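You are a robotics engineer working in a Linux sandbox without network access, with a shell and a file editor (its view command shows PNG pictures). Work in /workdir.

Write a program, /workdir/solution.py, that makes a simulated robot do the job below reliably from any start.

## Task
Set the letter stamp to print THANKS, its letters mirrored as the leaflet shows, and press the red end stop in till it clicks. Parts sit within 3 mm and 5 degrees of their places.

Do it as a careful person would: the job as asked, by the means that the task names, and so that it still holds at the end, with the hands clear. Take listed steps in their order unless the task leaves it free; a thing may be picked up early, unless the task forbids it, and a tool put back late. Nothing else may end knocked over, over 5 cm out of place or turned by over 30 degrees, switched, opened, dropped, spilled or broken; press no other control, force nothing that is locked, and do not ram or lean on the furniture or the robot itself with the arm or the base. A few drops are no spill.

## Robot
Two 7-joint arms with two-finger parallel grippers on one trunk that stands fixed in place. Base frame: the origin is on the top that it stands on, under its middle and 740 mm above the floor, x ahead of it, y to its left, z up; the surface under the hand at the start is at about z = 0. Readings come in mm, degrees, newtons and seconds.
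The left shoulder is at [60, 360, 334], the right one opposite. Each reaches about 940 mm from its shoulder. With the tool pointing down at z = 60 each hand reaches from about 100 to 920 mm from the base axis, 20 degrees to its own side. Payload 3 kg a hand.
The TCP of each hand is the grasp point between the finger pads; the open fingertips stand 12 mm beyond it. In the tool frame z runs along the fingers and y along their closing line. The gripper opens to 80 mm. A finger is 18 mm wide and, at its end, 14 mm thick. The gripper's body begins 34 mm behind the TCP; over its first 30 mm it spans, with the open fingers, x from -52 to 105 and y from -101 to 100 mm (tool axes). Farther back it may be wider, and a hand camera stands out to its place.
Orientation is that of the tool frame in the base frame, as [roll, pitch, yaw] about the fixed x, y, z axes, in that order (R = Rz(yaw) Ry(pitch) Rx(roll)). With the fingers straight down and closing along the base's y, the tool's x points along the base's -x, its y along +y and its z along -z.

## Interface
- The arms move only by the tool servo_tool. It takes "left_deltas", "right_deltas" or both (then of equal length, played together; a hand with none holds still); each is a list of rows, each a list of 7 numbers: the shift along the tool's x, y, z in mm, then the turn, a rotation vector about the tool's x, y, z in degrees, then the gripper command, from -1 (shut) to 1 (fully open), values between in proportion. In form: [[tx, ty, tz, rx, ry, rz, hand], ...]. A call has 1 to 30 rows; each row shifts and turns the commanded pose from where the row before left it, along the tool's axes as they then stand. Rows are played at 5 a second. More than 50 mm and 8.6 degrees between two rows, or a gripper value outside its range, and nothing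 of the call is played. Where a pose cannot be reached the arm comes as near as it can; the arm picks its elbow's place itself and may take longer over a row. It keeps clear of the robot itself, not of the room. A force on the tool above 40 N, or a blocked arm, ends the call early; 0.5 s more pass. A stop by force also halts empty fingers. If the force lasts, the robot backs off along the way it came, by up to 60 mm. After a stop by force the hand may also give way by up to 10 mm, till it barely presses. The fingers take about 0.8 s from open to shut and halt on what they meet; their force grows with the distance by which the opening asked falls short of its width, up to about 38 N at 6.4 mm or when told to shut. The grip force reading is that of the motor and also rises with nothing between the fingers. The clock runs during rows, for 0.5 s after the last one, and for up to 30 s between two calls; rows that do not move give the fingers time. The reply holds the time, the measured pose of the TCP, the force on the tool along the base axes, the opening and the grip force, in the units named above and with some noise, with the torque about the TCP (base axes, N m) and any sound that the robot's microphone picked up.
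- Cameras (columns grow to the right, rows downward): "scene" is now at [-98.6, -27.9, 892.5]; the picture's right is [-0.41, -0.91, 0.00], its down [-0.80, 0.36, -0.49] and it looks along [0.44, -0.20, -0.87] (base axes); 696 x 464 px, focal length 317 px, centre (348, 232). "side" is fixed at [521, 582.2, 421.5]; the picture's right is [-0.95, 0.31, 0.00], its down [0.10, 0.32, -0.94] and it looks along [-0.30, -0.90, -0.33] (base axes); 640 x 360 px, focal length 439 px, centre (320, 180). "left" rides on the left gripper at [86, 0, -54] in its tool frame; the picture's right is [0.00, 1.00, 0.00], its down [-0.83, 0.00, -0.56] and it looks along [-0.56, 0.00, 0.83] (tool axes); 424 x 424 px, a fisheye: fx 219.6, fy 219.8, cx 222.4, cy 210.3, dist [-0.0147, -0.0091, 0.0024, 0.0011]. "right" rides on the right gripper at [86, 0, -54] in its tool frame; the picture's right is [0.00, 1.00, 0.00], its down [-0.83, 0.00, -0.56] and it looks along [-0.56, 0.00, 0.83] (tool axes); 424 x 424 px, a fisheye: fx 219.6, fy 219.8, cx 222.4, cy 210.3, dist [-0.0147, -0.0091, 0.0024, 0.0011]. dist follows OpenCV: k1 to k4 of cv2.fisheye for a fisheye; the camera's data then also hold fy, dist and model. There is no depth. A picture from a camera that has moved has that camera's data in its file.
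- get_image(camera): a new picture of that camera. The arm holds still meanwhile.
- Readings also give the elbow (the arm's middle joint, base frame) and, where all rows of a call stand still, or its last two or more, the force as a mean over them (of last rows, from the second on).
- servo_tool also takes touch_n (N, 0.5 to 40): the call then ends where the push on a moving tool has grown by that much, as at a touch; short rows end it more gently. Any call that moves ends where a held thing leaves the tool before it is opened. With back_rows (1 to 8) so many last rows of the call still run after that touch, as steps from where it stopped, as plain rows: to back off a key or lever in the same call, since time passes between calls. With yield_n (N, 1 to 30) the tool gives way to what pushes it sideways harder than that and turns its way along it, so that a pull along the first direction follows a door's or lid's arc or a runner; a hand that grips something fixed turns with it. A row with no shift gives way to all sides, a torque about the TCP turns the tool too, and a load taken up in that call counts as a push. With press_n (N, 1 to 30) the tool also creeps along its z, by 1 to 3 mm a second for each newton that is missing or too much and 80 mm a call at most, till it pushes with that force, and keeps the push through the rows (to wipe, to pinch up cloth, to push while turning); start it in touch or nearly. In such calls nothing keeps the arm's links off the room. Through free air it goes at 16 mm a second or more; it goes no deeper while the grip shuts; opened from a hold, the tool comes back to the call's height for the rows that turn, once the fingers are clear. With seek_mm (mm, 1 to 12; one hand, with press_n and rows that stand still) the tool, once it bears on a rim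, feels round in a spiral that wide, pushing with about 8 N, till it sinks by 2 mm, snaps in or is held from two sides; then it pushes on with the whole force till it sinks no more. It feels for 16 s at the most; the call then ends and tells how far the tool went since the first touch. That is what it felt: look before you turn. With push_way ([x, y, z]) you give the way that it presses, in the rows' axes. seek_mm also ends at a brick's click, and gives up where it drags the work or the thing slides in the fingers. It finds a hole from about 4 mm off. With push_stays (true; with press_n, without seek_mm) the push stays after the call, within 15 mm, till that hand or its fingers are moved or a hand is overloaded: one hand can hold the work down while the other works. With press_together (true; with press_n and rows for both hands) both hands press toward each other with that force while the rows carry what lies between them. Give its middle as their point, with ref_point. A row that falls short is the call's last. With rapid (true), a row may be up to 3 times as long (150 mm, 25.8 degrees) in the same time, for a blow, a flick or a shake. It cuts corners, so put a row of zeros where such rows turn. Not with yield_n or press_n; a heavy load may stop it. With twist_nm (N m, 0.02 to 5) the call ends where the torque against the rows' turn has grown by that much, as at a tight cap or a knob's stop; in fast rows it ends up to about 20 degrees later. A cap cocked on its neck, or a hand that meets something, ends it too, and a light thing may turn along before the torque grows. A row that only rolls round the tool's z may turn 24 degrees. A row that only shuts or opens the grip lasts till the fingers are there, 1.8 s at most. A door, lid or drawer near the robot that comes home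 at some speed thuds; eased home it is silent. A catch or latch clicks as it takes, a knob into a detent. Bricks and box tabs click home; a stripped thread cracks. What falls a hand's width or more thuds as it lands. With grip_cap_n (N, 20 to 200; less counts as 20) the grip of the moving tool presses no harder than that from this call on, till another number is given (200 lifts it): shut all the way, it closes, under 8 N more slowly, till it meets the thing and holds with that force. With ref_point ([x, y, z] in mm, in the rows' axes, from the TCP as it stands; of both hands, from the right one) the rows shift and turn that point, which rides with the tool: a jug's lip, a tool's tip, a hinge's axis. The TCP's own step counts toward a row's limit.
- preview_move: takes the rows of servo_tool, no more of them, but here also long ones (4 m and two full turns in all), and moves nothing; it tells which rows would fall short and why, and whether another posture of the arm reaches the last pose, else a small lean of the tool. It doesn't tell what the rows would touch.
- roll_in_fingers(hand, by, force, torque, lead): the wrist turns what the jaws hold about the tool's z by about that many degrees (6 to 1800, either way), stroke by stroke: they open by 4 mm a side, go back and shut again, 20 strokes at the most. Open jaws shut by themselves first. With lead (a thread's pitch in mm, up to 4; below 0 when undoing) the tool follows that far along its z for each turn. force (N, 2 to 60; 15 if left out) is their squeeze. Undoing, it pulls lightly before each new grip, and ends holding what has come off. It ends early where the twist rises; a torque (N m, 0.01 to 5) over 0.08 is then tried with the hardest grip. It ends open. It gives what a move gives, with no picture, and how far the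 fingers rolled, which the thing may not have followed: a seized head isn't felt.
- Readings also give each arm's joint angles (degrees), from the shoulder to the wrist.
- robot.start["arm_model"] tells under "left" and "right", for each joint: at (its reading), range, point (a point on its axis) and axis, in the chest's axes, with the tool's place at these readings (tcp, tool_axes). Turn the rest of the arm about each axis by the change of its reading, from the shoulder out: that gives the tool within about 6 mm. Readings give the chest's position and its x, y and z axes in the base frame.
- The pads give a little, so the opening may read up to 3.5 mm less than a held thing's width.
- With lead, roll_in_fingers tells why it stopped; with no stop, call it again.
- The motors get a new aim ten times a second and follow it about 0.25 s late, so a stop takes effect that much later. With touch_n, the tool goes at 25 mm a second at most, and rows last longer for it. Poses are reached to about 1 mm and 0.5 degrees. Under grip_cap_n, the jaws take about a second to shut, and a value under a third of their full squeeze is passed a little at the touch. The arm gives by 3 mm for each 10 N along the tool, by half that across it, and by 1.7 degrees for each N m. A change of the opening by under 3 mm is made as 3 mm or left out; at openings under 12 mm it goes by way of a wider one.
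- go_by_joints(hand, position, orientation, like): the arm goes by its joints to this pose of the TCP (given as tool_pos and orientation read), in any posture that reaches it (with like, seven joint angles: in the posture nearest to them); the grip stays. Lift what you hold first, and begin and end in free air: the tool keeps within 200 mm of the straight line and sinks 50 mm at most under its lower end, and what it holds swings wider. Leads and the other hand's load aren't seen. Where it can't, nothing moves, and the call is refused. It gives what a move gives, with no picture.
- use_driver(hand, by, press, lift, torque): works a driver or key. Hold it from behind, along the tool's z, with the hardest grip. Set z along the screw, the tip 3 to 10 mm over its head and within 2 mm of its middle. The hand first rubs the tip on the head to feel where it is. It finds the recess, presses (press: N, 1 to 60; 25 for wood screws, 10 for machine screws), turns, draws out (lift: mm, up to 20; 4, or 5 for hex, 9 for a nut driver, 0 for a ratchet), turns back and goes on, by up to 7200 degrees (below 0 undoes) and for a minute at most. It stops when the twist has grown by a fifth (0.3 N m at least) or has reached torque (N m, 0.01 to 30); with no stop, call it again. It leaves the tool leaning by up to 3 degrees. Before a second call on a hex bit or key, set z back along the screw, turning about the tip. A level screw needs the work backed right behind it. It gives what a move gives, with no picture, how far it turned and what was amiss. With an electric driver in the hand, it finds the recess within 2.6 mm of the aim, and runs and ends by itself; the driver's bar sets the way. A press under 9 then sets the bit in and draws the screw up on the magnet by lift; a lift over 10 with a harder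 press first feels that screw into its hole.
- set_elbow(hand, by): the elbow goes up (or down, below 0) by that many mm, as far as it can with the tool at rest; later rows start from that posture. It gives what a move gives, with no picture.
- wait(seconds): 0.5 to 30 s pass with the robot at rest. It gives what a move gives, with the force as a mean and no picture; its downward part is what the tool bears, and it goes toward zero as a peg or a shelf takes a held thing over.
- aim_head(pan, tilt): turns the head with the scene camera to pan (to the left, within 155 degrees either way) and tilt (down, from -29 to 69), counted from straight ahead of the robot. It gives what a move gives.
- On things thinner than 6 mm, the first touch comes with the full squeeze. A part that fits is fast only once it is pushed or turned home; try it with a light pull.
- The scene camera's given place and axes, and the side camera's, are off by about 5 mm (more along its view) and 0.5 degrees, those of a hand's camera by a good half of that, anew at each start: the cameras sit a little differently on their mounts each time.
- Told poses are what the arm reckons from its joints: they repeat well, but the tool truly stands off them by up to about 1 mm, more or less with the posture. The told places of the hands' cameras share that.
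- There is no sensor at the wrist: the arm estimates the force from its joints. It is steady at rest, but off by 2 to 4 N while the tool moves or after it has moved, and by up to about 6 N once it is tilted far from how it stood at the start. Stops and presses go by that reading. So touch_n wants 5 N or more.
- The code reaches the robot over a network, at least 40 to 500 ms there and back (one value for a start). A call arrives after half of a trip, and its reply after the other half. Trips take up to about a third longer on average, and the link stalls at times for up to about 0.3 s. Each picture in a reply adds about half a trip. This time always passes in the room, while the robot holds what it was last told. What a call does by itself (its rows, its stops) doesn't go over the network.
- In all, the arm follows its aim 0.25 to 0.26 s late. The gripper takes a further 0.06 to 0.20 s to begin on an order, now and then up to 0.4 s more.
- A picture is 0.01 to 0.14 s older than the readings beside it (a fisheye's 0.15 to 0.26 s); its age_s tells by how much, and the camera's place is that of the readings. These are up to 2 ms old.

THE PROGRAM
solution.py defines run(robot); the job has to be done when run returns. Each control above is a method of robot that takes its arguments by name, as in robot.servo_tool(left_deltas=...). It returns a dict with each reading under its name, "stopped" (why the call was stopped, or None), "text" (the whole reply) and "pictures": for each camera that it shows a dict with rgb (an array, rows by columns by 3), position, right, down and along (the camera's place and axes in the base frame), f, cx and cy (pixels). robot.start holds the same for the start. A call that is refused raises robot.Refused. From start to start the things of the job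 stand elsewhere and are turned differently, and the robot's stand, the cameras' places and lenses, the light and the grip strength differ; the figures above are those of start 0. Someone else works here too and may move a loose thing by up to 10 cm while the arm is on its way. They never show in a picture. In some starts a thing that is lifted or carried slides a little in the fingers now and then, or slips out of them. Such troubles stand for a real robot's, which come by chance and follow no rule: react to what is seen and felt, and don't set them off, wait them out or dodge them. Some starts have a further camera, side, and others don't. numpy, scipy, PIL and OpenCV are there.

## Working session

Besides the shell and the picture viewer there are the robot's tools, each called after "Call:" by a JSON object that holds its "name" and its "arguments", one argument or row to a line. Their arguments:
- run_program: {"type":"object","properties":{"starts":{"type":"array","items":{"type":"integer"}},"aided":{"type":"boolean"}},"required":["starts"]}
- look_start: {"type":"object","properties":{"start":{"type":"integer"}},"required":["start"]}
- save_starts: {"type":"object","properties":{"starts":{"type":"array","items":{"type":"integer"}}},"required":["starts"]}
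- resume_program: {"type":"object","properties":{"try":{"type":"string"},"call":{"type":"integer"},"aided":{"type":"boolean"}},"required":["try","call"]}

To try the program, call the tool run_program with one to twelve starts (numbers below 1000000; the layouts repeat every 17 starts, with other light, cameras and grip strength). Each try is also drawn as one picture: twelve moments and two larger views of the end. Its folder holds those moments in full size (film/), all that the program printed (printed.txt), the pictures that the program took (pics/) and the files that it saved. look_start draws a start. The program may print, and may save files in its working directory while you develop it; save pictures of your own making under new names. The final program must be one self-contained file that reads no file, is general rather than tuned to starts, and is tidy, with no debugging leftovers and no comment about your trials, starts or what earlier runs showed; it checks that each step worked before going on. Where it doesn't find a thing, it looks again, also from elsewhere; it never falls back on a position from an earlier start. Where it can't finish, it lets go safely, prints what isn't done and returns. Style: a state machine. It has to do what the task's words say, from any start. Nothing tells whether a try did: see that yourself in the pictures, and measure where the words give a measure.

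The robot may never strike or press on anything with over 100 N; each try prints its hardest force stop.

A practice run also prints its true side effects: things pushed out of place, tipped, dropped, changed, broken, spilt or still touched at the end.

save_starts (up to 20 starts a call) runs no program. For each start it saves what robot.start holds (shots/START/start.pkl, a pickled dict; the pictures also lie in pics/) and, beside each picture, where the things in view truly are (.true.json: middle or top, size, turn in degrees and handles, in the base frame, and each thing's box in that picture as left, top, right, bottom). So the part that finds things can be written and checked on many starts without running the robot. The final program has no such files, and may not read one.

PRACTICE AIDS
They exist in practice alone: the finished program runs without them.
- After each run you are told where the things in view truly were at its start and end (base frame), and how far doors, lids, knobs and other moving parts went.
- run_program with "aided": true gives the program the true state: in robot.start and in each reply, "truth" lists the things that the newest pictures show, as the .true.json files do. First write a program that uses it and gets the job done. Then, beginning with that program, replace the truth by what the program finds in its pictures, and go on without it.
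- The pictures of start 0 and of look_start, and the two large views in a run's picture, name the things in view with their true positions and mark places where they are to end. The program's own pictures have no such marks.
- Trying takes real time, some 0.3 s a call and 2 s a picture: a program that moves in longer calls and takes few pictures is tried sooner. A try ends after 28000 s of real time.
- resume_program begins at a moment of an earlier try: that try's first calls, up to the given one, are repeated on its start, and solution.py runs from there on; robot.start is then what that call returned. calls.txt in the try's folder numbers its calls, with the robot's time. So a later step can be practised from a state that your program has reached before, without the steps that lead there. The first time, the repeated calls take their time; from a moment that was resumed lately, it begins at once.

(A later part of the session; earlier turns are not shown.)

View /workdir/v/a.png

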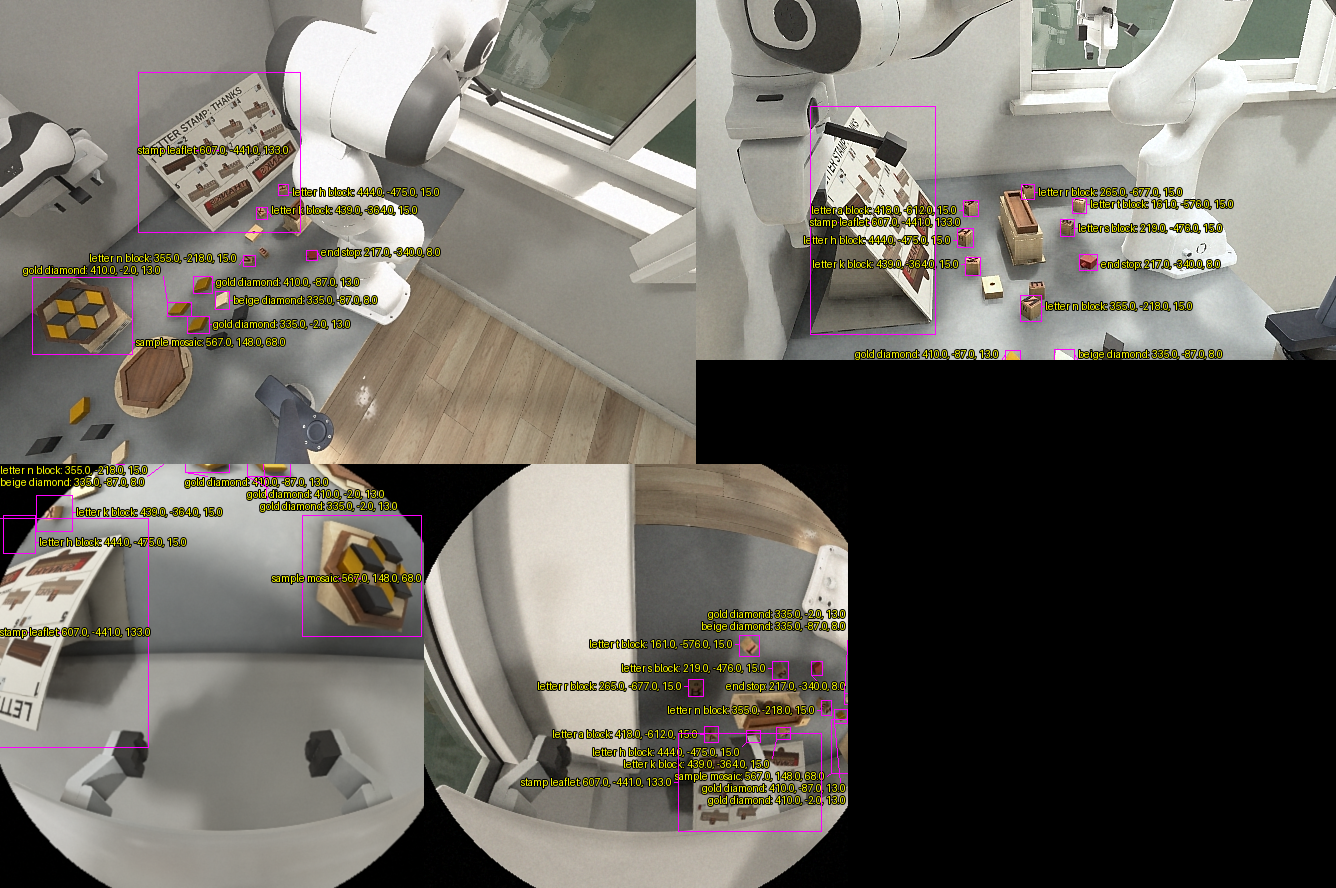

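View /workdir/v/b.png

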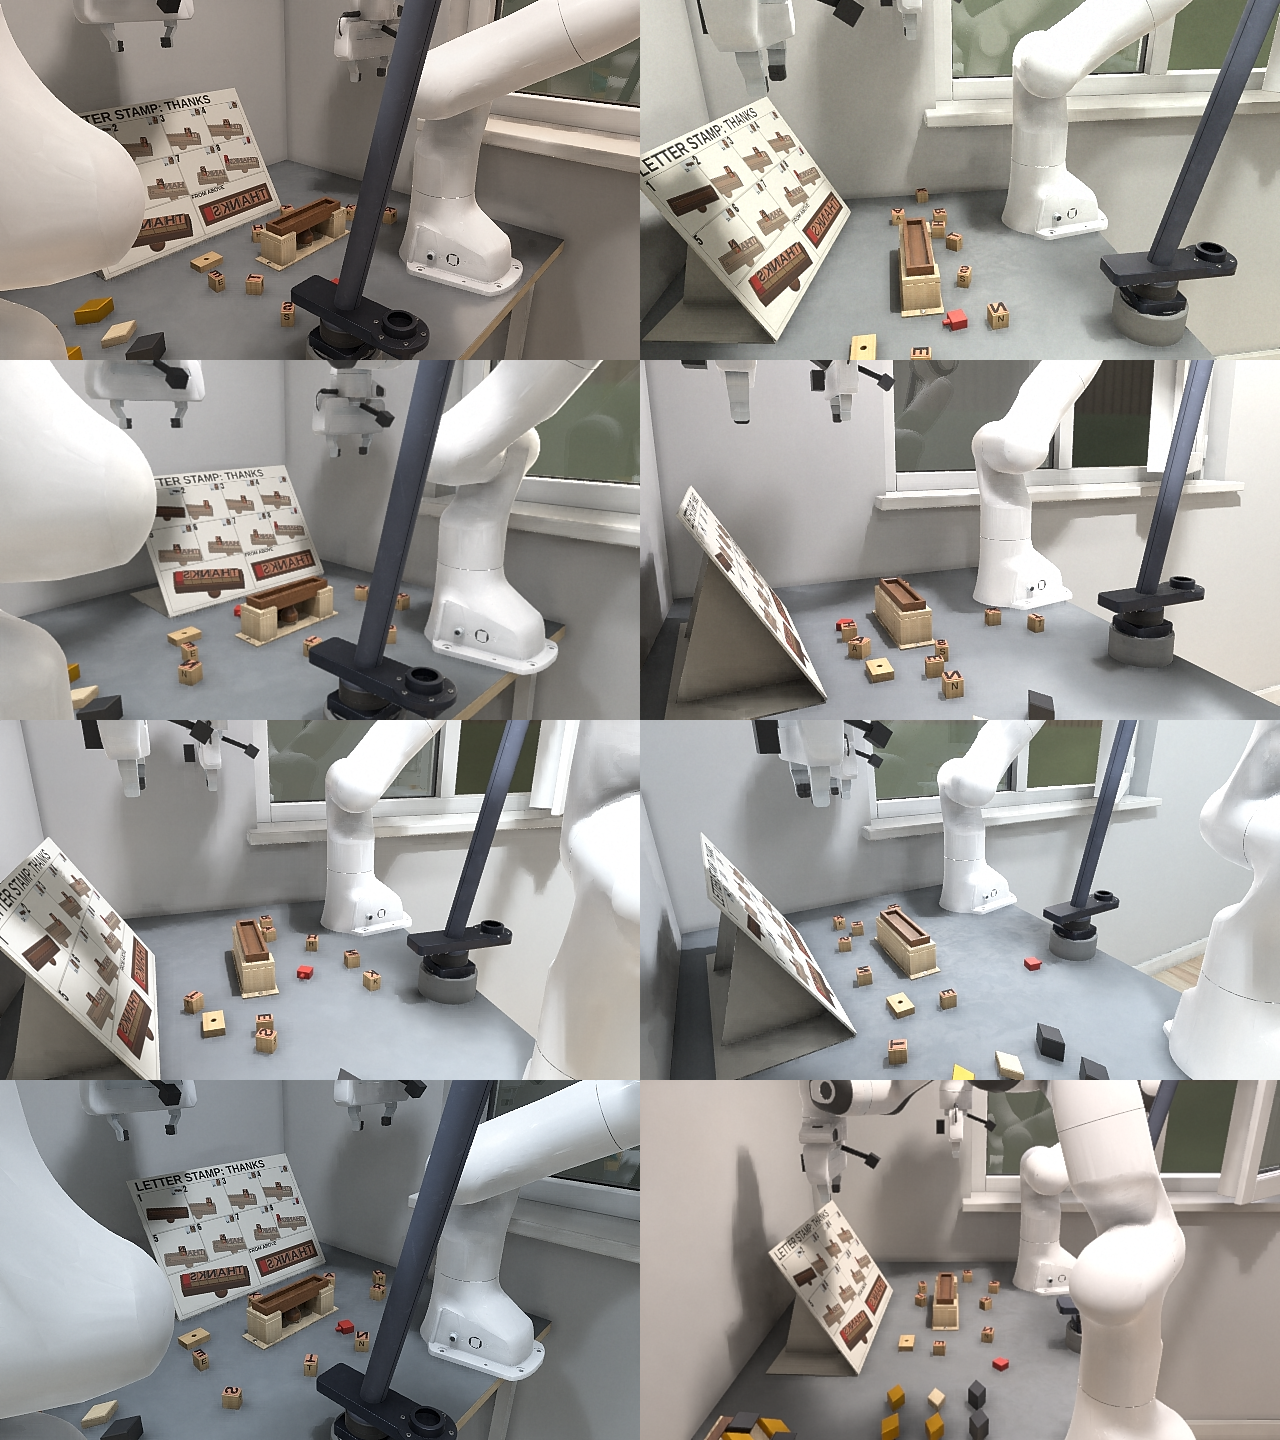

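```bash
mkdir -p /workdir/dev; cd /workdir; cat > dev/base.py <<'EOF'
import numpy as np, cv2, pickle, time
from scipy.spatial.transform import Rotation as Rot

def rot(axis, deg):
    return Rot.from_euler(axis, deg, degrees=True).as_matrix()

def down(yaw, tilt=0.0):
    """yaw: heading of the tool's x (camera side); tilt>0 raises the camera side."""
    return rot('z', yaw) @ np.diag([1.0, -1.0, -1.0]) @ rot('y', tilt)

class Dev:
    def __init__(s, robot):
        s.r = robot; s.st = dict(robot.start); s.log = []
    def upd(s, rep, show=False):
        s.st.update(rep)
        if show: print(rep['text'])
        return rep
    def pose(s, h):
        return np.array(s.st[h+'_tool_pos'], float), Rot.from_euler('xyz', s.st[h+'_orientation'], degrees=True).as_matrix()
    def rows(s, h, p, R, g, step=45., ang=8., start=None):
        p0, R0 = start or s.pose(h)
        p = np.array(p, float)
        rv = Rot.from_matrix(R0.T @ R).as_rotvec()
        n = int(max(1, np.ceil(np.linalg.norm(p-p0)/step), np.ceil(np.degrees(np.linalg.norm(rv))/ang)))
        out = []
        for i in range(n):
            Ri = R0 @ Rot.from_rotvec(rv*i/n).as_matrix()
            out.append([*map(float, Ri.T @ (p-p0)/n), *map(float, np.degrees(rv)/n), g])
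        return out
    def move(s, h, p, R, g=1.0, step=45., ang=8., still=0, show=False, **kw):
        rows = s.rows(h, p, R, g, step, ang) + [[0,0,0,0,0,0,g]]*still
        for i in range(0, len(rows), 30):
            rep = s.upd(s.r.servo_tool(**{h+'_deltas': rows[i:i+30]}, **kw), show)
            if rep['stopped']: print('STOP', rep['stopped']); break
        q, Q = s.pose(h)
        print(h, 't', rep['time'], 'to', np.round(p,1), 'err', np.round(q-p,2), np.round(np.degrees(Rot.from_matrix(Q@R.T).as_rotvec()),2), 'F', rep[h+'_ft_force'], 'q', rep[h+'_joint angles'], 'gap', rep[h+'_finger_gap'], list(rep.get('pictures',{})))
        return rep
    def pic(s, cam, show=False):
        rep = s.r.get_image(camera=cam)
        if show: print(rep['text'], list(rep))
        s.log.append((cam, rep['pictures'][cam], {k:v for k,v in s.st.items() if k not in ('pictures','text','arm_model')}))
        return rep['pictures'][cam]
    def save(s):
        pickle.dump(s.log, open('log.pkl','wb'))
EOF
cat > dev/e1.py <<'EOF'
def run(robot):
    d = Dev(robot)
    print(dir(robot))
    try:
        d.move('right', [300,-480,380], down(180), show=True)
        print(robot.preview_move(left_deltas=[[100,0,100,0,0,0,1],[0,0,0,0,0,170,1],[0,0,0,0,0,170,1]]))
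        d.move('left', [400,-100,300], down(180)); d.pic('left', True)
        d.move('left', [470,-170,190], down(180,25)); d.pic('left')
        d.move('left', [470,-60,190], down(180,25)); d.pic('left')
        d.move('left', [370,-170,130], down(180)); d.pic('left')
        d.move('left', [370,-110,110], down(180)); d.pic('left')
        d.move('left', [427,-137,110], down(180)); 
        d.move('left', [427,-137,60], down(180)); d.pic('left')
        d.move('left', [427,-137,110], down(180)); 
        d.move('left', [393,40,110], down(180)); d.pic('left')
        d.move('left', [393,58,45], down(180)); d.pic('left'); d.pic('side')
        d.move('left', [393,58,130], down(180));
        d.move('left', [325,-110,130], down(90)); d.pic('left')
        d.move('left', [325,-110,90], down(90),g=-0.3); d.pic('left'); d.pic('side')
        d.move('left', [325,-110,200], down(90))
        d.move('left', [325,-60,200], down(90,-45)); d.pic('left')
        d.move('left', [325,-60,200], down(90))
        d.move('right', [330,-300,200], down(-90,30)); d.pic('right')
        d.move('left', [325,-60,200], down(180)); d.pic('right')
        d.move('left', [325,-60,200], down(180),g=-1, still=4); d.pic('right'); d.pic('left')
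    finally:
        d.save()
EOF
cat dev/base.py dev/e1.py > solution.py; python3 -c "
exec(open('dev/base.py').read()); print(down(180).round(2)); print(down(180,25).round(2))"
```

```text
[[-1.  0.  0.]
 [ 0.  1.  0.]
 [ 0.  0. -1.]]
[[-0.91  0.   -0.42]
 [ 0.    1.    0.  ]
 [ 0.42  0.   -0.91]]
```

```bash
cd /workdir; sed -i "s/\[330,-300,200\], down(-90,30)/[330,-270,230], down(-90,-50)/" dev/e1.py; cat dev/base.py dev/e1.py > solution.py
```

```text
(no output)
```

Call:
{"name": "run_program", "arguments": {
  "starts": [0]
}}

```text
start 0: the program ran to its end; ended at 32 s after 38 calls; force stops 1, the hardest at 41 N; side effects: none; picture: runs/003_start0/film.png
truly, at the start (base frame, mm): letter t block middle [189.0, -255.0, 15.0], turned -29.0 degrees; letter h block middle [254.0, -324.0, 15.0], turned -157.0 degrees; letter a block middle [427.0, -137.0, 15.0], turned -96.0 degrees; letter n block middle [414.0, -225.0, 15.0], turned 54.0 degrees; letter k block middle [340.0, -370.0, 15.0], turned 7.0 degrees; letter s block middle [410.0, -317.0, 15.0], turned 27.0 degrees; end stop middle [393.0, 58.0, 8.0], turned 105.0 degrees; letter r block middle [265.0, -377.0, 15.0], turned -86.0 degrees; stamp leaflet middle [605.0, -103.0, 133.0], turned -90.0 degrees; stamp holder middle [325.0, -172.0, 41.0], turned -90.0 degrees; letter e block middle [335.0, 38.0, 15.0], turned -96.0 degrees
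truly, at the end (base frame, mm): letter t block middle [189.0, -255.0, 15.0], turned -29.0 degrees; letter h block middle [254.0, -324.0, 15.0], turned -157.0 degrees; letter a block middle [427.0, -137.0, 15.0], turned -96.0 degrees; letter n block middle [414.0, -225.0, 15.0], turned 54.0 degrees; letter k block middle [340.0, -370.0, 15.0], turned 7.0 degrees; letter s block middle [410.0, -317.0, 15.0], turned 27.0 degrees; end stop middle [393.0, 58.0, 8.0], turned 105.0 degrees; stamp holder middle [325.0, -172.0, 41.0], turned -90.0 degrees; letter e block middle [335.0, 38.0, 15.0], turned -96.0 degrees; letter r block middle [265.0, -377.0, 15.0], turned -86.0 degrees; stamp leaflet middle [605.0, -103.0, 133.0], turned -90.0 degrees; beige diamond middle [335.0, 213.0, 8.0], turned -83.0 degrees; black diamond middle [260.0, 213.0, 17.0], turned -88.0 degrees; gold diamond middle [410.0, 213.0, 13.0], turned -96.0 degrees; gold diamond middle [335.0, 298.0, 13.0], turned -101.0 degrees; black diamond middle [260.0, 298.0, 17.0], turned -97.0 degrees
 77.9, 56.5] gap 80.0 []
left t 5.2 to [470 -60 190] err [-0.2  0.   0.4] [-0.09 -0.2   0.04] F [-0.1, -1.6, 1.5] q [1.8, 35.2, 45.6, 101.9, -7.2, 70.4, 49.0] gap 80.0 []
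left t 6.6 to [ 370 -170  130] err [ 0.1 -0.2  1.1] [ 0.1  0.2 -0.1] F [0.1, -0.6, 1.2] q [24.2, 33.3, 37.4, 111.8, -28.2, 44.6, 77.8] gap 80.0 []
left t 7.7 to [ 370 -110  110] err [-0.3  0.6 -0.6] [-0.3  0.1 -0.2] F [0.3, -1.3, 0.6] q [18.8, 28.3, 37.0, 123.7, -28.3, 36.2, 75.6] gap 80.0 []
left t 8.7 to [ 427 -137  110] err [ 0.  -0.7  0. ] [0.3 0.1 0.2] F [0.2, -0.1, 1.2] q [21.3, 35.5, 34.0, 110.6, -28.7, 42.8, 72.3] gap 80.0 []
left t 9.8 to [ 427 -137   60] err [0.2 0.5 0.1] [-0.3 -0.3  0.2] F [-0.4, -1.1, 0.9] q [22.8, 41.1, 31.3, 110.0, -33.8, 37.8, 75.3] gap 80.0 []
left t 10.9 to [ 427 -137  110] err [ 0.1 -0.3 -0.9] [-0.1  0.2 -0.3] F [0.0, -0.5, -0.9] q [20.3, 35.7, 34.8, 110.9, -29.3, 42.5, 72.0] gap 80.0 []
left t 12.4 to [393  40 110] err [0.3 0.4 1.3] [0.1 0.  0.2] F [-0.4, -0.6, 0.4] q [-1.2, 13.9, 42.1, 144.2, -21.0, 27.0, 59.0] gap 80.0 []
left t 13.6 to [393  58  45] err [-1.  -0.2 -0.1] [ 0.2 -0.2 -0.3] F [0.6, -1.7, 0.8] q [7.5, 23.7, 28.4, 143.5, -37.0, 19.0, 69.1] gap 80.0 []
left t 14.7 to [393  58 130] err [1.1 0.4 0.4] [-0.3 -0.1  0.2] F [-0.2, -0.8, 0.4] q [-6.1, 8.1, 46.4, 147.1, -12.3, 27.6, 51.1] gap 80.0 []
left t 17.7 to [ 325 -110  130] err [ 0.  -0.9 -0.7] [ 0.6  0.4 -0.1] F [-0.3, -0.7, 0.7] q [5.7, 30.2, 54.4, 126.7, -37.8, 41.9, -3.7] gap 80.0 []
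left t 19.0 to [ 325 -110   90] err [-0.6 -0.1 -0.4] [-0.2 -0.2  0.1] F [-0.3, -1.3, 0.8] q [9.5, 34.7, 49.1, 126.5, -44.7, 37.7, 1.1] gap 28.2 []
left t 20.3 to [ 325 -110  200] err [ 0.6  0.6 -0.1] [-0.3 -0.   0.1] F [0.5, -1.0, 0.6] q [-5.2, 22.2, 67.0, 127.4, -28.3, 46.9, -9.7] gap 79.4 []
left t 22.1 to [325 -60 200] err [-0.1  0.   0.7] [ 0.2 -0.  -0.1] F [0.5, 1.8, -0.7] q [-32.9, 31.2, 74.8, 155.4, -31.2, -13.0, -25.8] gap 79.4 []
left t 23.9 to [325 -60 200] err [ 0.4 -0.3 -0.1] [0.1 0.3 0.2] F [1.3, -1.2, 0.7] q [-22.1, 16.4, 79.6, 135.8, -23.4, 43.8, -15.4] gap 79.4 []
right t 27.1 to [ 330 -270  230] err [0.7 0.4 0.2] [ 0.4  -0.45  0.06] F [-1.0, -0.6, -0.7] q [-23.0, -34.6, 15.1, 171.5, 62.0, 72.9, -138.5] gap 80.0 []
left t 30.2 to [325 -60 200] err [ 0.  -0.4  0.3] [-0.  -0.2 -0.1] F [0.3, -0.6, 0.8] q [-6.2, 6.0, 63.8, 136.9, -8.5, 40.7, 63.9] gap 79.4 []
left t 31.8 to [325 -60 200] err [-0.3  0.2 -0.1] [0.2 0.1 0.1] F [0.4, -1.8, 0.0] q [-6.1, 6.2, 63.7, 136.7, -8.4, 41.1, 63.9] gap 0.0 []
```

```bash
cd /workdir; ls runs/003_start0 runs/003_start0/pics runs/003_start0/film| tr '\n' ' '; head -c 5500 runs/003_start0/printed.txt; head -8 runs/003_start0/calls.txt | cut -c1-250
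```

```text
runs/003_start0: calls.txt film film.png log.pkl pics printed.txt solution.py  runs/003_start0/film: 00_0s.png 01_5s.png 02_5s.png 03_11s.png 04_11s.png 05_18s.png 06_18s.png 07_24s.png 08_24s.png 09_30s.png 10_30s.png 11_32s.png  runs/003_start0/pics: 000_left.json 000_left.png 000_right.json 000_right.png 000_scene.json 000_scene.png 000_side.json 000_side.png 004_left.json 004_left.png 006_left.json 006_left.png 009_left.json 009_left.png 011_left.json 011_left.png 013_left.json 013_left.png 016_left.json 016_left.png 020_left.json 020_left.png 022_left.json 022_left.png 023_side.json 023_side.png 027_left.json 027_left.png 029_left.json 029_left.png 030_side.json 030_side.png 033_left.json 033_left.png 037_right.json 037_right.png 040_right.json 040_right.png 042_right.json 042_right.png 043_left.json 043_left.png ['Refused', '__class__', '__copy__', '__deepcopy__', '__delattr__', '__dict__', '__dir__', '__doc__', '__eq__', '__firstlineno__', '__format__', '__ge__', '__getattr__', '__getattribute__', '__getstate__', '__gt__', '__hash__', '__init__', '__init_subclass__', '__le__', '__lt__', '__module__', '__ne__', '__new__', '__reduce__', '__reduce_ex__', '__repr__', '__setattr__', '__sizeof__', '__static_attributes__', '__str__', '__subclasshook__', '__weakref__', '_answer', '_n', 'start']
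time: 1.2
left_tool_pos: [478.8, -77.7, 356.7]
left_orientation: [-179.9, 0.0, -179.9]
left_ft_force: [-0.4, -0.5, 1.0]
left_moment: [-0.1, 0.05, 0.03]
left_finger_gap: 80.0
left_grip_force: 0.0
left_joint angles: [2.4, 12.8, 47.6, 103.2, -10.1, 68.2, 53.2]
left_elbow: [182.0, 294.1, 629.9]
right_tool_pos: [330.7, -449.0, 336.7]
right_orientation: [179.6, -0.1, -179.2]
right_ft_force: [-1.6, -2.2, 1.8]
right_moment: [0.28, -0.01, 0.11]
right_finger_gap: 80.0
right_grip_force: 0.0
right_joint angles: [-18.3, -50.4, -0.1, 160.5, 0.3, 70.1, -19.3]
right_elbow: [-121.0, -300.0, 598.9]
right joints allow a turn about the tool's z of: [190.0, -250.0]
chest position: [-0.0, 0.1, 334.0]
chest axes: [[1.0, -0.0001, 0.0], [0.0001, 1.0, 0.0], [0.0, 0.0, 1.0]]
head pan, tilt: [-24.5, 60.8]
stops so far: 1, the hardest at 41 N
stopped in row 3 (right hand): the force on the tool passed its limit at 41 N (the readings are from after the stop); the commanded pose is now the measured one
STOP stopped in row 3 (right hand): the force on the tool passed its limit at 41 N (the readings are from after the stop); the commanded pose is now the measured one
right t 1.2 to [ 300 -480  380] err [ 30.7  31.  -43.3] [0.4 0.1 0.8] F [-1.6, -2.2, 1.8] q [-18.3, -50.4, -0.1, 160.5, 0.3, 70.1, -19.3] gap 80.0 []
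{'stopped': None, 'text': 'left hand would fall short: row 3 (row 3: joint 2, 7 at its end (1 is at the shoulder); short by 1.0 mm and 30.0 degrees; another posture of the arm reaches the last pose)', 'left hand would fall short': 'row 3 (row 3: joint 2, 7 at its end (1 is at the shoulder); short by 1.0 mm and 30.0 degrees; another posture of the arm reaches the last pose)', 'pictures': {}}
left t 2.4 to [ 400 -100  300] err [-0.2  0.1  0. ] [-0.1 -0.1  0.2] F [0.5, -0.7, -0.3] q [5.5, 8.8, 49.8, 116.1, -7.9, 58.3, 59.3] gap 80.0 []
taken ['stopped', 'text', 'taken', 'pictures']
left t 4.0 to [ 470 -170  190] err [-0.3  0.1 -0.8] [ 0.18  0.1  -0.08] F [-1.7, -0.7, 1.1] q [18.0, 48.5, 41.6, 78.8, -10.5, 77.9, 56.5] gap 80.0 []
left t 5.2 to [470 -60 190] err [-0.2  0.   0.4] [-0.09 -0.2   0.04] F [-0.1, -1.6, 1.5] q [1.8, 35.2, 45.6, 101.9, -7.2, 70.4, 49.0] gap 80.0 []
left t 6.6 to [ 370 -170  130] err [ 0.1 -0.2  1.1] [ 0.1  0.2 -0.1] F [0.1, -0.6, 1.2] q [24.2, 33.3, 37.4, 111.8, -28.2, 44.6, 77.8] gap 80.0 []
left t 7.7 to [ 370 -110  110] err [-0.3  0.6 -0.6] [-0.3  0.1 -0.2] F [0.3, -1.3, 0.6] q [18.8, 28.3, 37.0, 123.7, -28.3, 36.2, 75.6] gap 80.0 []
left t 8.7 to [ 427 -137  110] err [ 0.  -0.7  0. ] [0.3 0.1 0.2] F [0.2, -0.1, 1.2] q [21.3, 35.5, 34.0, 110.6, -28.7, 42.8, 72.3] gap 80.0 []
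left t 9.8 to [ 427 -137   60] err [0.2 0.5 0.1] [-0.3 -0.3  0.2] F [-0.4, -1.1, 0.9] q [22.8, 41.1, 31.3, 110.0, -33.8, 37.8, 75.3] gap 80.0 []
left t 10.9 to [ 427 -137  110] err [ 0.1 -0.3 -0.9] [-0.1  0.2 -0.3] F [0.0, -0.5, -0.9] q [20.3, 35.7, 34.8, 110.9, -29.3, 42.5, 72.0] gap 80.0 []
left t 12.4 to [393  40 110] err [0.3 0.4 1.3] [0.1 0.  0.2] F [-0.4, -0.6, 0.4] q [-1.2, 13.9, 42.1, 144.2, -21.0, 27.0, 59.0] gap 80.0 []
left t 13.6 to [393  58  45] err [-1.  -0.2 -0.1] [ 0.2 -0.2 -0.3] F [0.6, -1.7, 0.8] q [7.5, 23.7, 28.4, 143.5, -37.0, 19.0, 69.1] gap 80.0 []
left t 14.7 to [393  58 130] err [1.1 0.4 0.4] [-0.3 -0.1  0.2] F [-0.2, -0.8, 0.4] q [-6.1, 8.1, 46.4, 147.1, -12.3, 27.6, 51.1] gap 80.0 []
left t 17.7 to [ 325 -110  130] err [ 0.  -0.9 -0.7] [ 0.6  0.4 -0.1] F [-0.3, -0.7, 0.7] q [5.7, 30.2, 54.4, 126.7, -37.8, 41.9, -3.7] gap 80.0 []
left t 19.0 to [ 325 -110   90] err [-0.6 -0.1 -0.4] [-0.2 -0.2  0.1] F [-0.3, -1.3, 0.8] q [9.5, 34.7, 49.1, 126.5, -44.7, 37.7, 1.1] gap 28.2 []
left t 20.3 to [ 325 -110  200] err [ 0.6  0.6 -0.1] [-0.3 -0.   0.1] F [0.5, -1.0, 0.6] q [-5.2, 22.2, 67.0, 127.4, -28.3, 46.9, -9.7] gap 79.4 []
left t 22.1 to [325 -60 200] err [-0.1  0.   0.7] [ 0.2 -0.  -0.1] F [0.5, 1.8, -0.7] q [-32.9, 31.2, 74.8, 155.4, -31.2, -13.0, -25.8] gap 79.4 []
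left t 23.9 to [325 -60 200] err [ 0.4 -0.3 -0.1] [0.1 0.3 0.2] F [1.3, -1.2, 0.7] q [-22.1, 16.4, 79.6, 135.8, -23.4, 43.8, -15.4] gap 79.4 []
right t 27.1 to [ 330 -270  230] err [0.7 0.4 0.2] [ 0.4  -0.45  0.06] F [-1.0, -0.6, -0.7] q [-23.0, -34.6, 15.1, 171.5, 62.0, 72.9, -138.5] gap 80.0 []
left t 30.2 to [325 -60 200] err [ 0.  -0.4  0.3] [-0.  -0.2 -0.1] F [0.3, -0.6, 0.8] q [-6.2, 6.0, 63.8, 136.9, -8.5, 40.7, 63.9] gap 79.4 []
left t 31.8 to [325 -60 200] err [-0.3  0.2 -0.1] [0.2 0.1 0.1] F [0.4, -1.8, 0.0] q [-6.1, 6.2, 63.7, 136.7, -8.4, 41.1, 63.9] gap 0.0 []
1 1.2 s servo_tool
2 1.2 s preview_move
3 2.4 s servo_tool
4 2.4 s get_image
5 4.0 s servo_tool
6 4.0 s get_image
7 5.2 s servo_tool
8 5.3 s get_image
```

View /workdir/runs/003_start0/film.png

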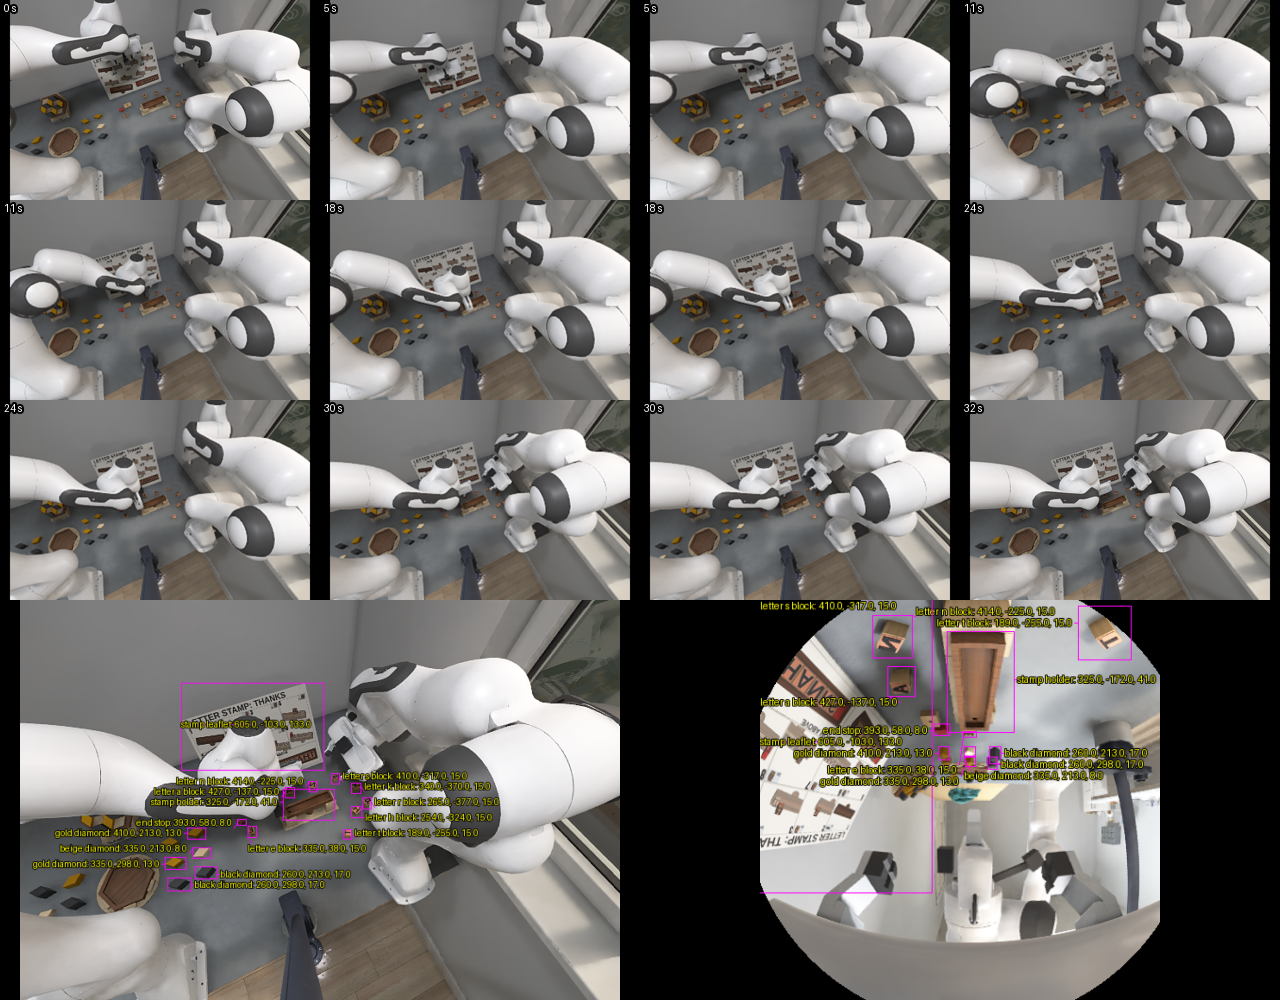

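```bash
cd /workdir; cat > dev/mont.py <<'EOF'
import sys, cv2, numpy as np
# mont.py out cols scale flip files...
out, cols, sc, flip = sys.argv[1], int(sys.argv[2]), float(sys.argv[3]), int(sys.argv[4])
ims=[]
for f in sys.argv[5:]:
    im=cv2.imread(f)
    if flip: im=im[::-1,::-1]
    im=cv2.resize(im,None,fx=sc,fy=sc,interpolation=cv2.INTER_CUBIC if sc>=1 else cv2.INTER_AREA)
    cv2.putText(im,f.split('/')[-1][:-4],(3,14),0,0.5,(0,255,255),1); ims.append(im)
H=max(i.shape[0] for i in ims); W=max(i.shape[1] for i in ims)
rows=(len(ims)+cols-1)//cols
M=np.zeros((rows*H,cols*W,3),np.uint8)
for k,i in enumerate(ims): M[k//cols*H:k//cols*H+i.shape[0],k%cols*W:k%cols*W+i.shape[1]]=i
cv2.imwrite(out,M)
EOF
P=runs/003_start0/pics; python3 dev/mont.py v/a.png 2 1.7 1 $P/009_left.png $P/011_left.png $P/016_left.png $P/022_left.png;  python3 dev/mont.py v/b.png 2 1.7 1 $P/029_left.png $P/033_left.png $P/037_right.png $P/042_right.png
```

```text
(no output)
```

View /workdir/v/a.png

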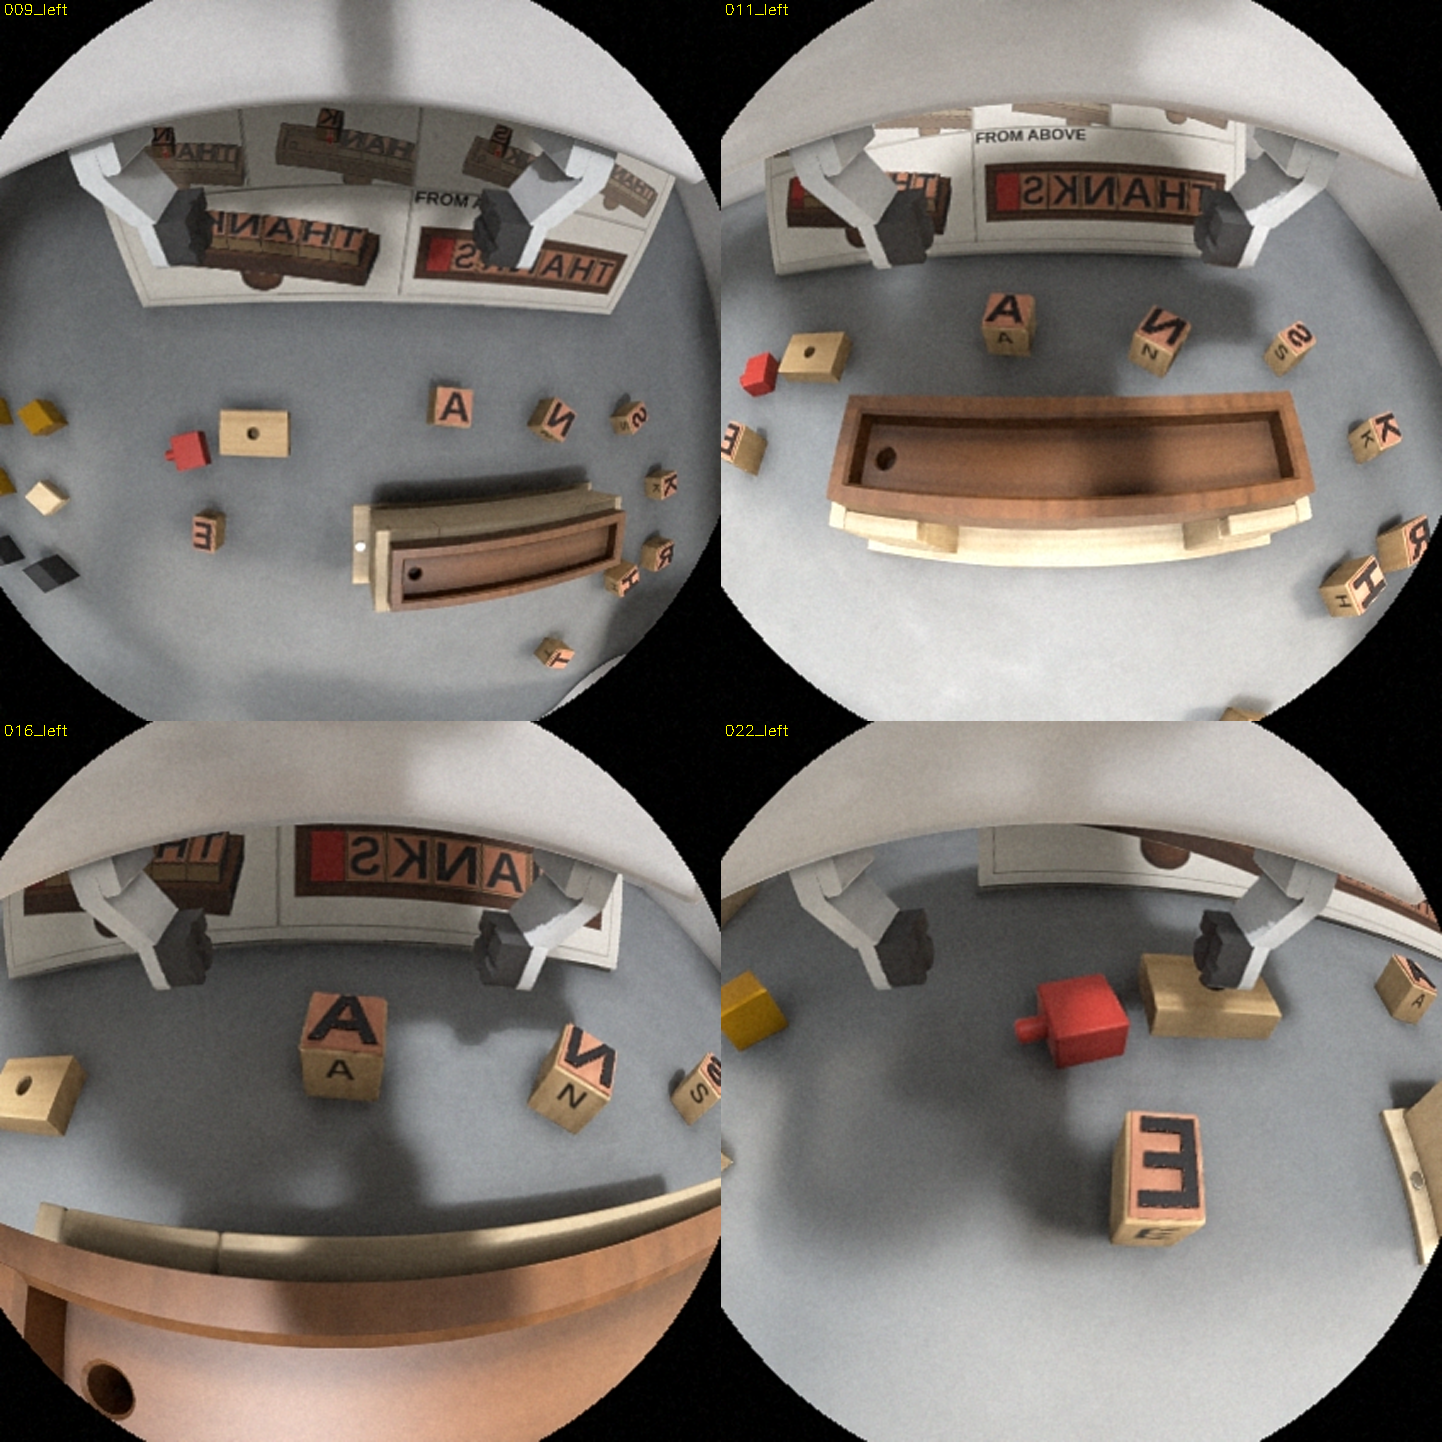

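View /workdir/v/b.png

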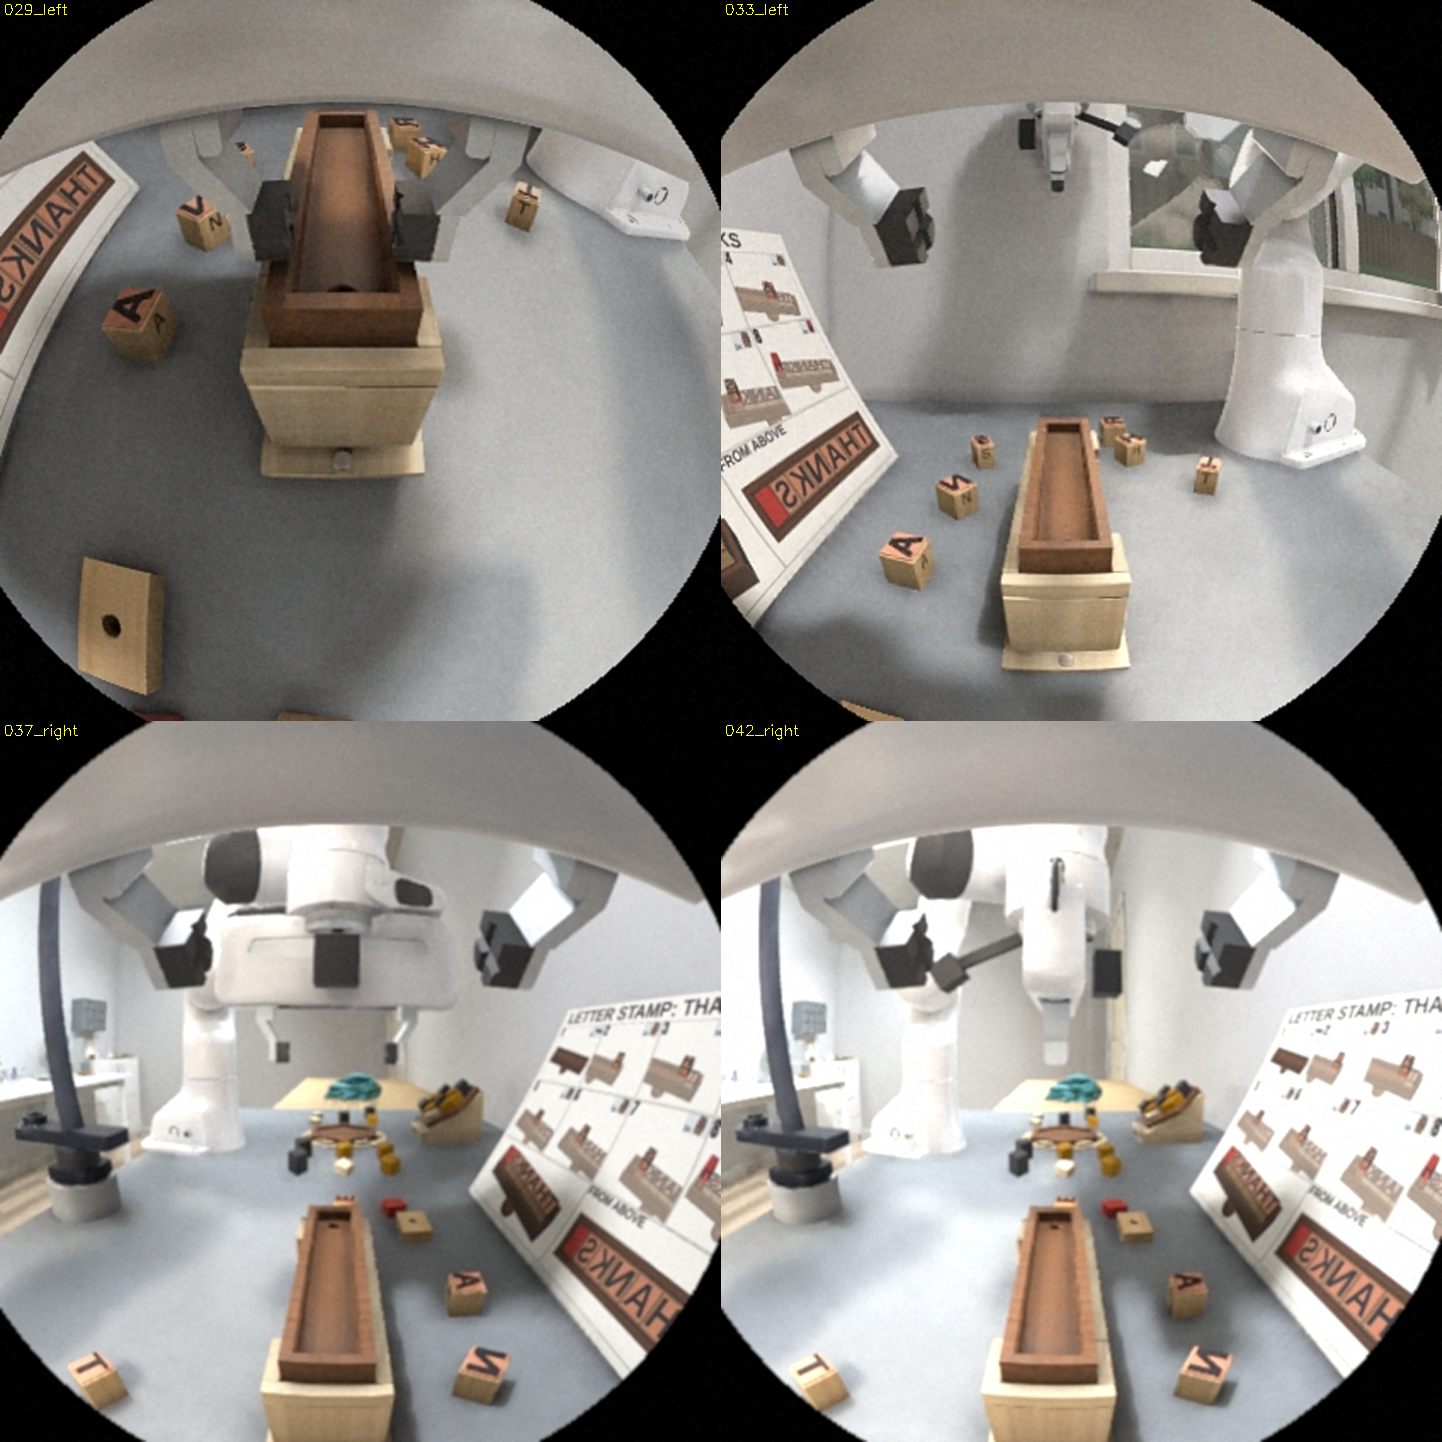

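```bash
cd /workdir; cat > dev/cam.py <<'EOF'
import numpy as np, cv2, json, pickle
class Cam:
    def __init__(s, p):
        s.rgb=p['rgb']; s.pos=np.array(p['position'],float)
        R=np.array([p['right'],p['down'],p['along']],float).T
        u,_,vt=np.linalg.svd(R); s.R=u@vt
        s.f=np.array([p['f'],p.get('fy',p['f'])]); s.c=np.array([p['cx'],p['cy']])
        s.k=np.array(p['dist']) if p.get('model')=='fisheye' else None
    def proj(s,P):
        q=(np.asarray(P,float)-s.pos)@s.R
        if s.k is None: return q[...,:2]/np.maximum(q[...,2:],1e-6)*s.f+s.c
        r=np.hypot(q[...,0],q[...,1])+1e-9; t=np.arctan2(r,q[...,2]); t2=t*t
        d=t*(1+t2*(s.k[0]+t2*(s.k[1]+t2*(s.k[2]+t2*s.k[3]))))
        return q[...,:2]*(d/r)[...,None]*s.f+s.c
    def ray(s,uv):
        m=(np.asarray(uv,float)-s.c)/s.f
        if s.k is None: q=np.concatenate([m,np.ones(m.shape[:-1]+(1,))],-1)
        else:
            d=np.hypot(m[...,0],m[...,1])+1e-9; t=d.copy()
            for _ in range(8):
                t2=t*t; t=d/(1+t2*(s.k[0]+t2*(s.k[1]+t2*(s.k[2]+t2*s.k[3]))))
            q=np.concatenate([m*(np.sin(t)/d)[...,None],np.cos(t)[...,None]],-1)
        q=q@s.R.T; return q/np.linalg.norm(q,axis=-1,keepdims=True)
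    def hit(s,uv,z):
        r=s.ray(uv); return s.pos+r*((z-s.pos[2])/r[...,2])[...,None]
    def rect(s,o,ex,ey,w,h,res):
        u,v=np.meshgrid((np.arange(int(w/res))+.5)*res-w/2,(np.arange(int(h/res))+.5)*res-h/2)
        P=np.array(o,float)+u[...,None]*np.array(ex)+v[...,None]*np.array(ey)
        uv=s.proj(P).astype(np.float32)
        return cv2.remap(np.ascontiguousarray(s.rgb),uv[...,0],uv[...,1],cv2.INTER_CUBIC)
def load(path):
    p=json.load(open(path[:-4]+'.json')); p['rgb']=cv2.imread(path)[...,::-1].copy(); return Cam(p)
def grid(im,w,h,res,step=10):
    im=im.copy()
    for a in np.arange(-(w//2//step)*step,w/2,step):
        x=int((a+w/2)/res); cv2.line(im,(x,0),(x,8),(255,255,0),1); cv2.putText(im,str(int(a)),(x-8,20),0,0.35,(255,255,0),1)
    for a in np.arange(-(h//2//step)*step,h/2,step):
        y=int((a+h/2)/res); cv2.line(im,(0,y),(8,y),(255,255,0),1); cv2.putText(im,str(int(a)),(10,y+4),0,0.35,(255,255,0),1)
    return im
def save(path,im): cv2.imwrite(path,np.ascontiguousarray(im[...,::-1]))
EOF
python3 -c "
import sys; sys.path.insert(0,'dev')
from cam import *
P='runs/003_start0/pics/'
ims=[grid(load(P+n+'.png').rect([325,-172,75],[0,-1,0],[-1,0,0],200,64,1/7),200,64,1/7) for n in ['011_left','013_left','037_right']]
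save('v/a.png',np.vstack(ims))
"; cat runs/003_start0/pics/011_left.json;  cat runs/003_start0/pics/013_left.json; for i in 1 2 3 4; do cat shots/$i/pics/000_left.json; echo; done
```

```text
{"position": [285.3, -169.9, 185.6], "right": [0.0017, 1.0, 0.002], "down": [0.8288, -0.0025, 0.5595], "along": [0.5595, 0.0006, -0.8288], "f": 219.6, "cx": 222.4, "cy": 210.3, "fy": 219.8, "dist": [-0.0147, -0.0091, 0.0024, 0.0011], "model": "fisheye", "age_s": 0.223}{"position": [284.7, -108.8, 163.3], "right": [0.0025, 1.0, -0.0054], "down": [0.8274, 0.0009, 0.5616], "along": [0.5616, -0.0059, -0.8274], "f": 219.6, "cx": 222.4, "cy": 210.3, "fy": 219.8, "dist": [-0.0147, -0.0091, 0.0024, 0.0011], "model": "fisheye", "age_s": 0.215}{"position": [396.1, -40.9, 445.6], "right": [0.0011, 1.0, 0.0016], "down": [0.8276, -0.0018, 0.5614], "along": [0.5614, 0.0007, -0.8276], "f": 219.6, "cx": 222.4, "cy": 210.3, "fy": 219.8, "dist": [-0.0147, -0.0091, 0.0024, 0.0011], "model": "fisheye", "age_s": 0.228}
{"position": [399.2, -24.4, 424.7], "right": [-0.0012, 1.0, -0.0014], "down": [0.8271, 0.0017, 0.5621], "along": [0.5621, -0.0005, -0.8271], "f": 219.6, "cx": 222.4, "cy": 210.3, "fy": 219.8, "dist": [-0.0147, -0.0091, 0.0024, 0.0011], "model": "fisheye", "age_s": 0.206}
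{"position": [397.3, -6.7, 433.5], "right": [0.0015, 1.0, 0.0024], "down": [0.8265, -0.0026, 0.563], "along": [0.563, 0.0011, -0.8265], "f": 219.6, "cx": 222.4, "cy": 210.3, "fy": 219.8, "dist": [-0.0147, -0.0091, 0.0024, 0.0011], "model": "fisheye", "age_s": 0.189}
{"position": [484.0, -30.7, 430.3], "right": [-0.0002, 1.0, 0.0003], "down": [0.8274, 0.0001, 0.5616], "along": [0.5616, 0.0004, -0.8274], "f": 219.6, "cx": 222.4, "cy": 210.3, "fy": 219.8, "dist": [-0.0147, -0.0091, 0.0024, 0.0011], "model": "fisheye", "age_s": 0.188}
```

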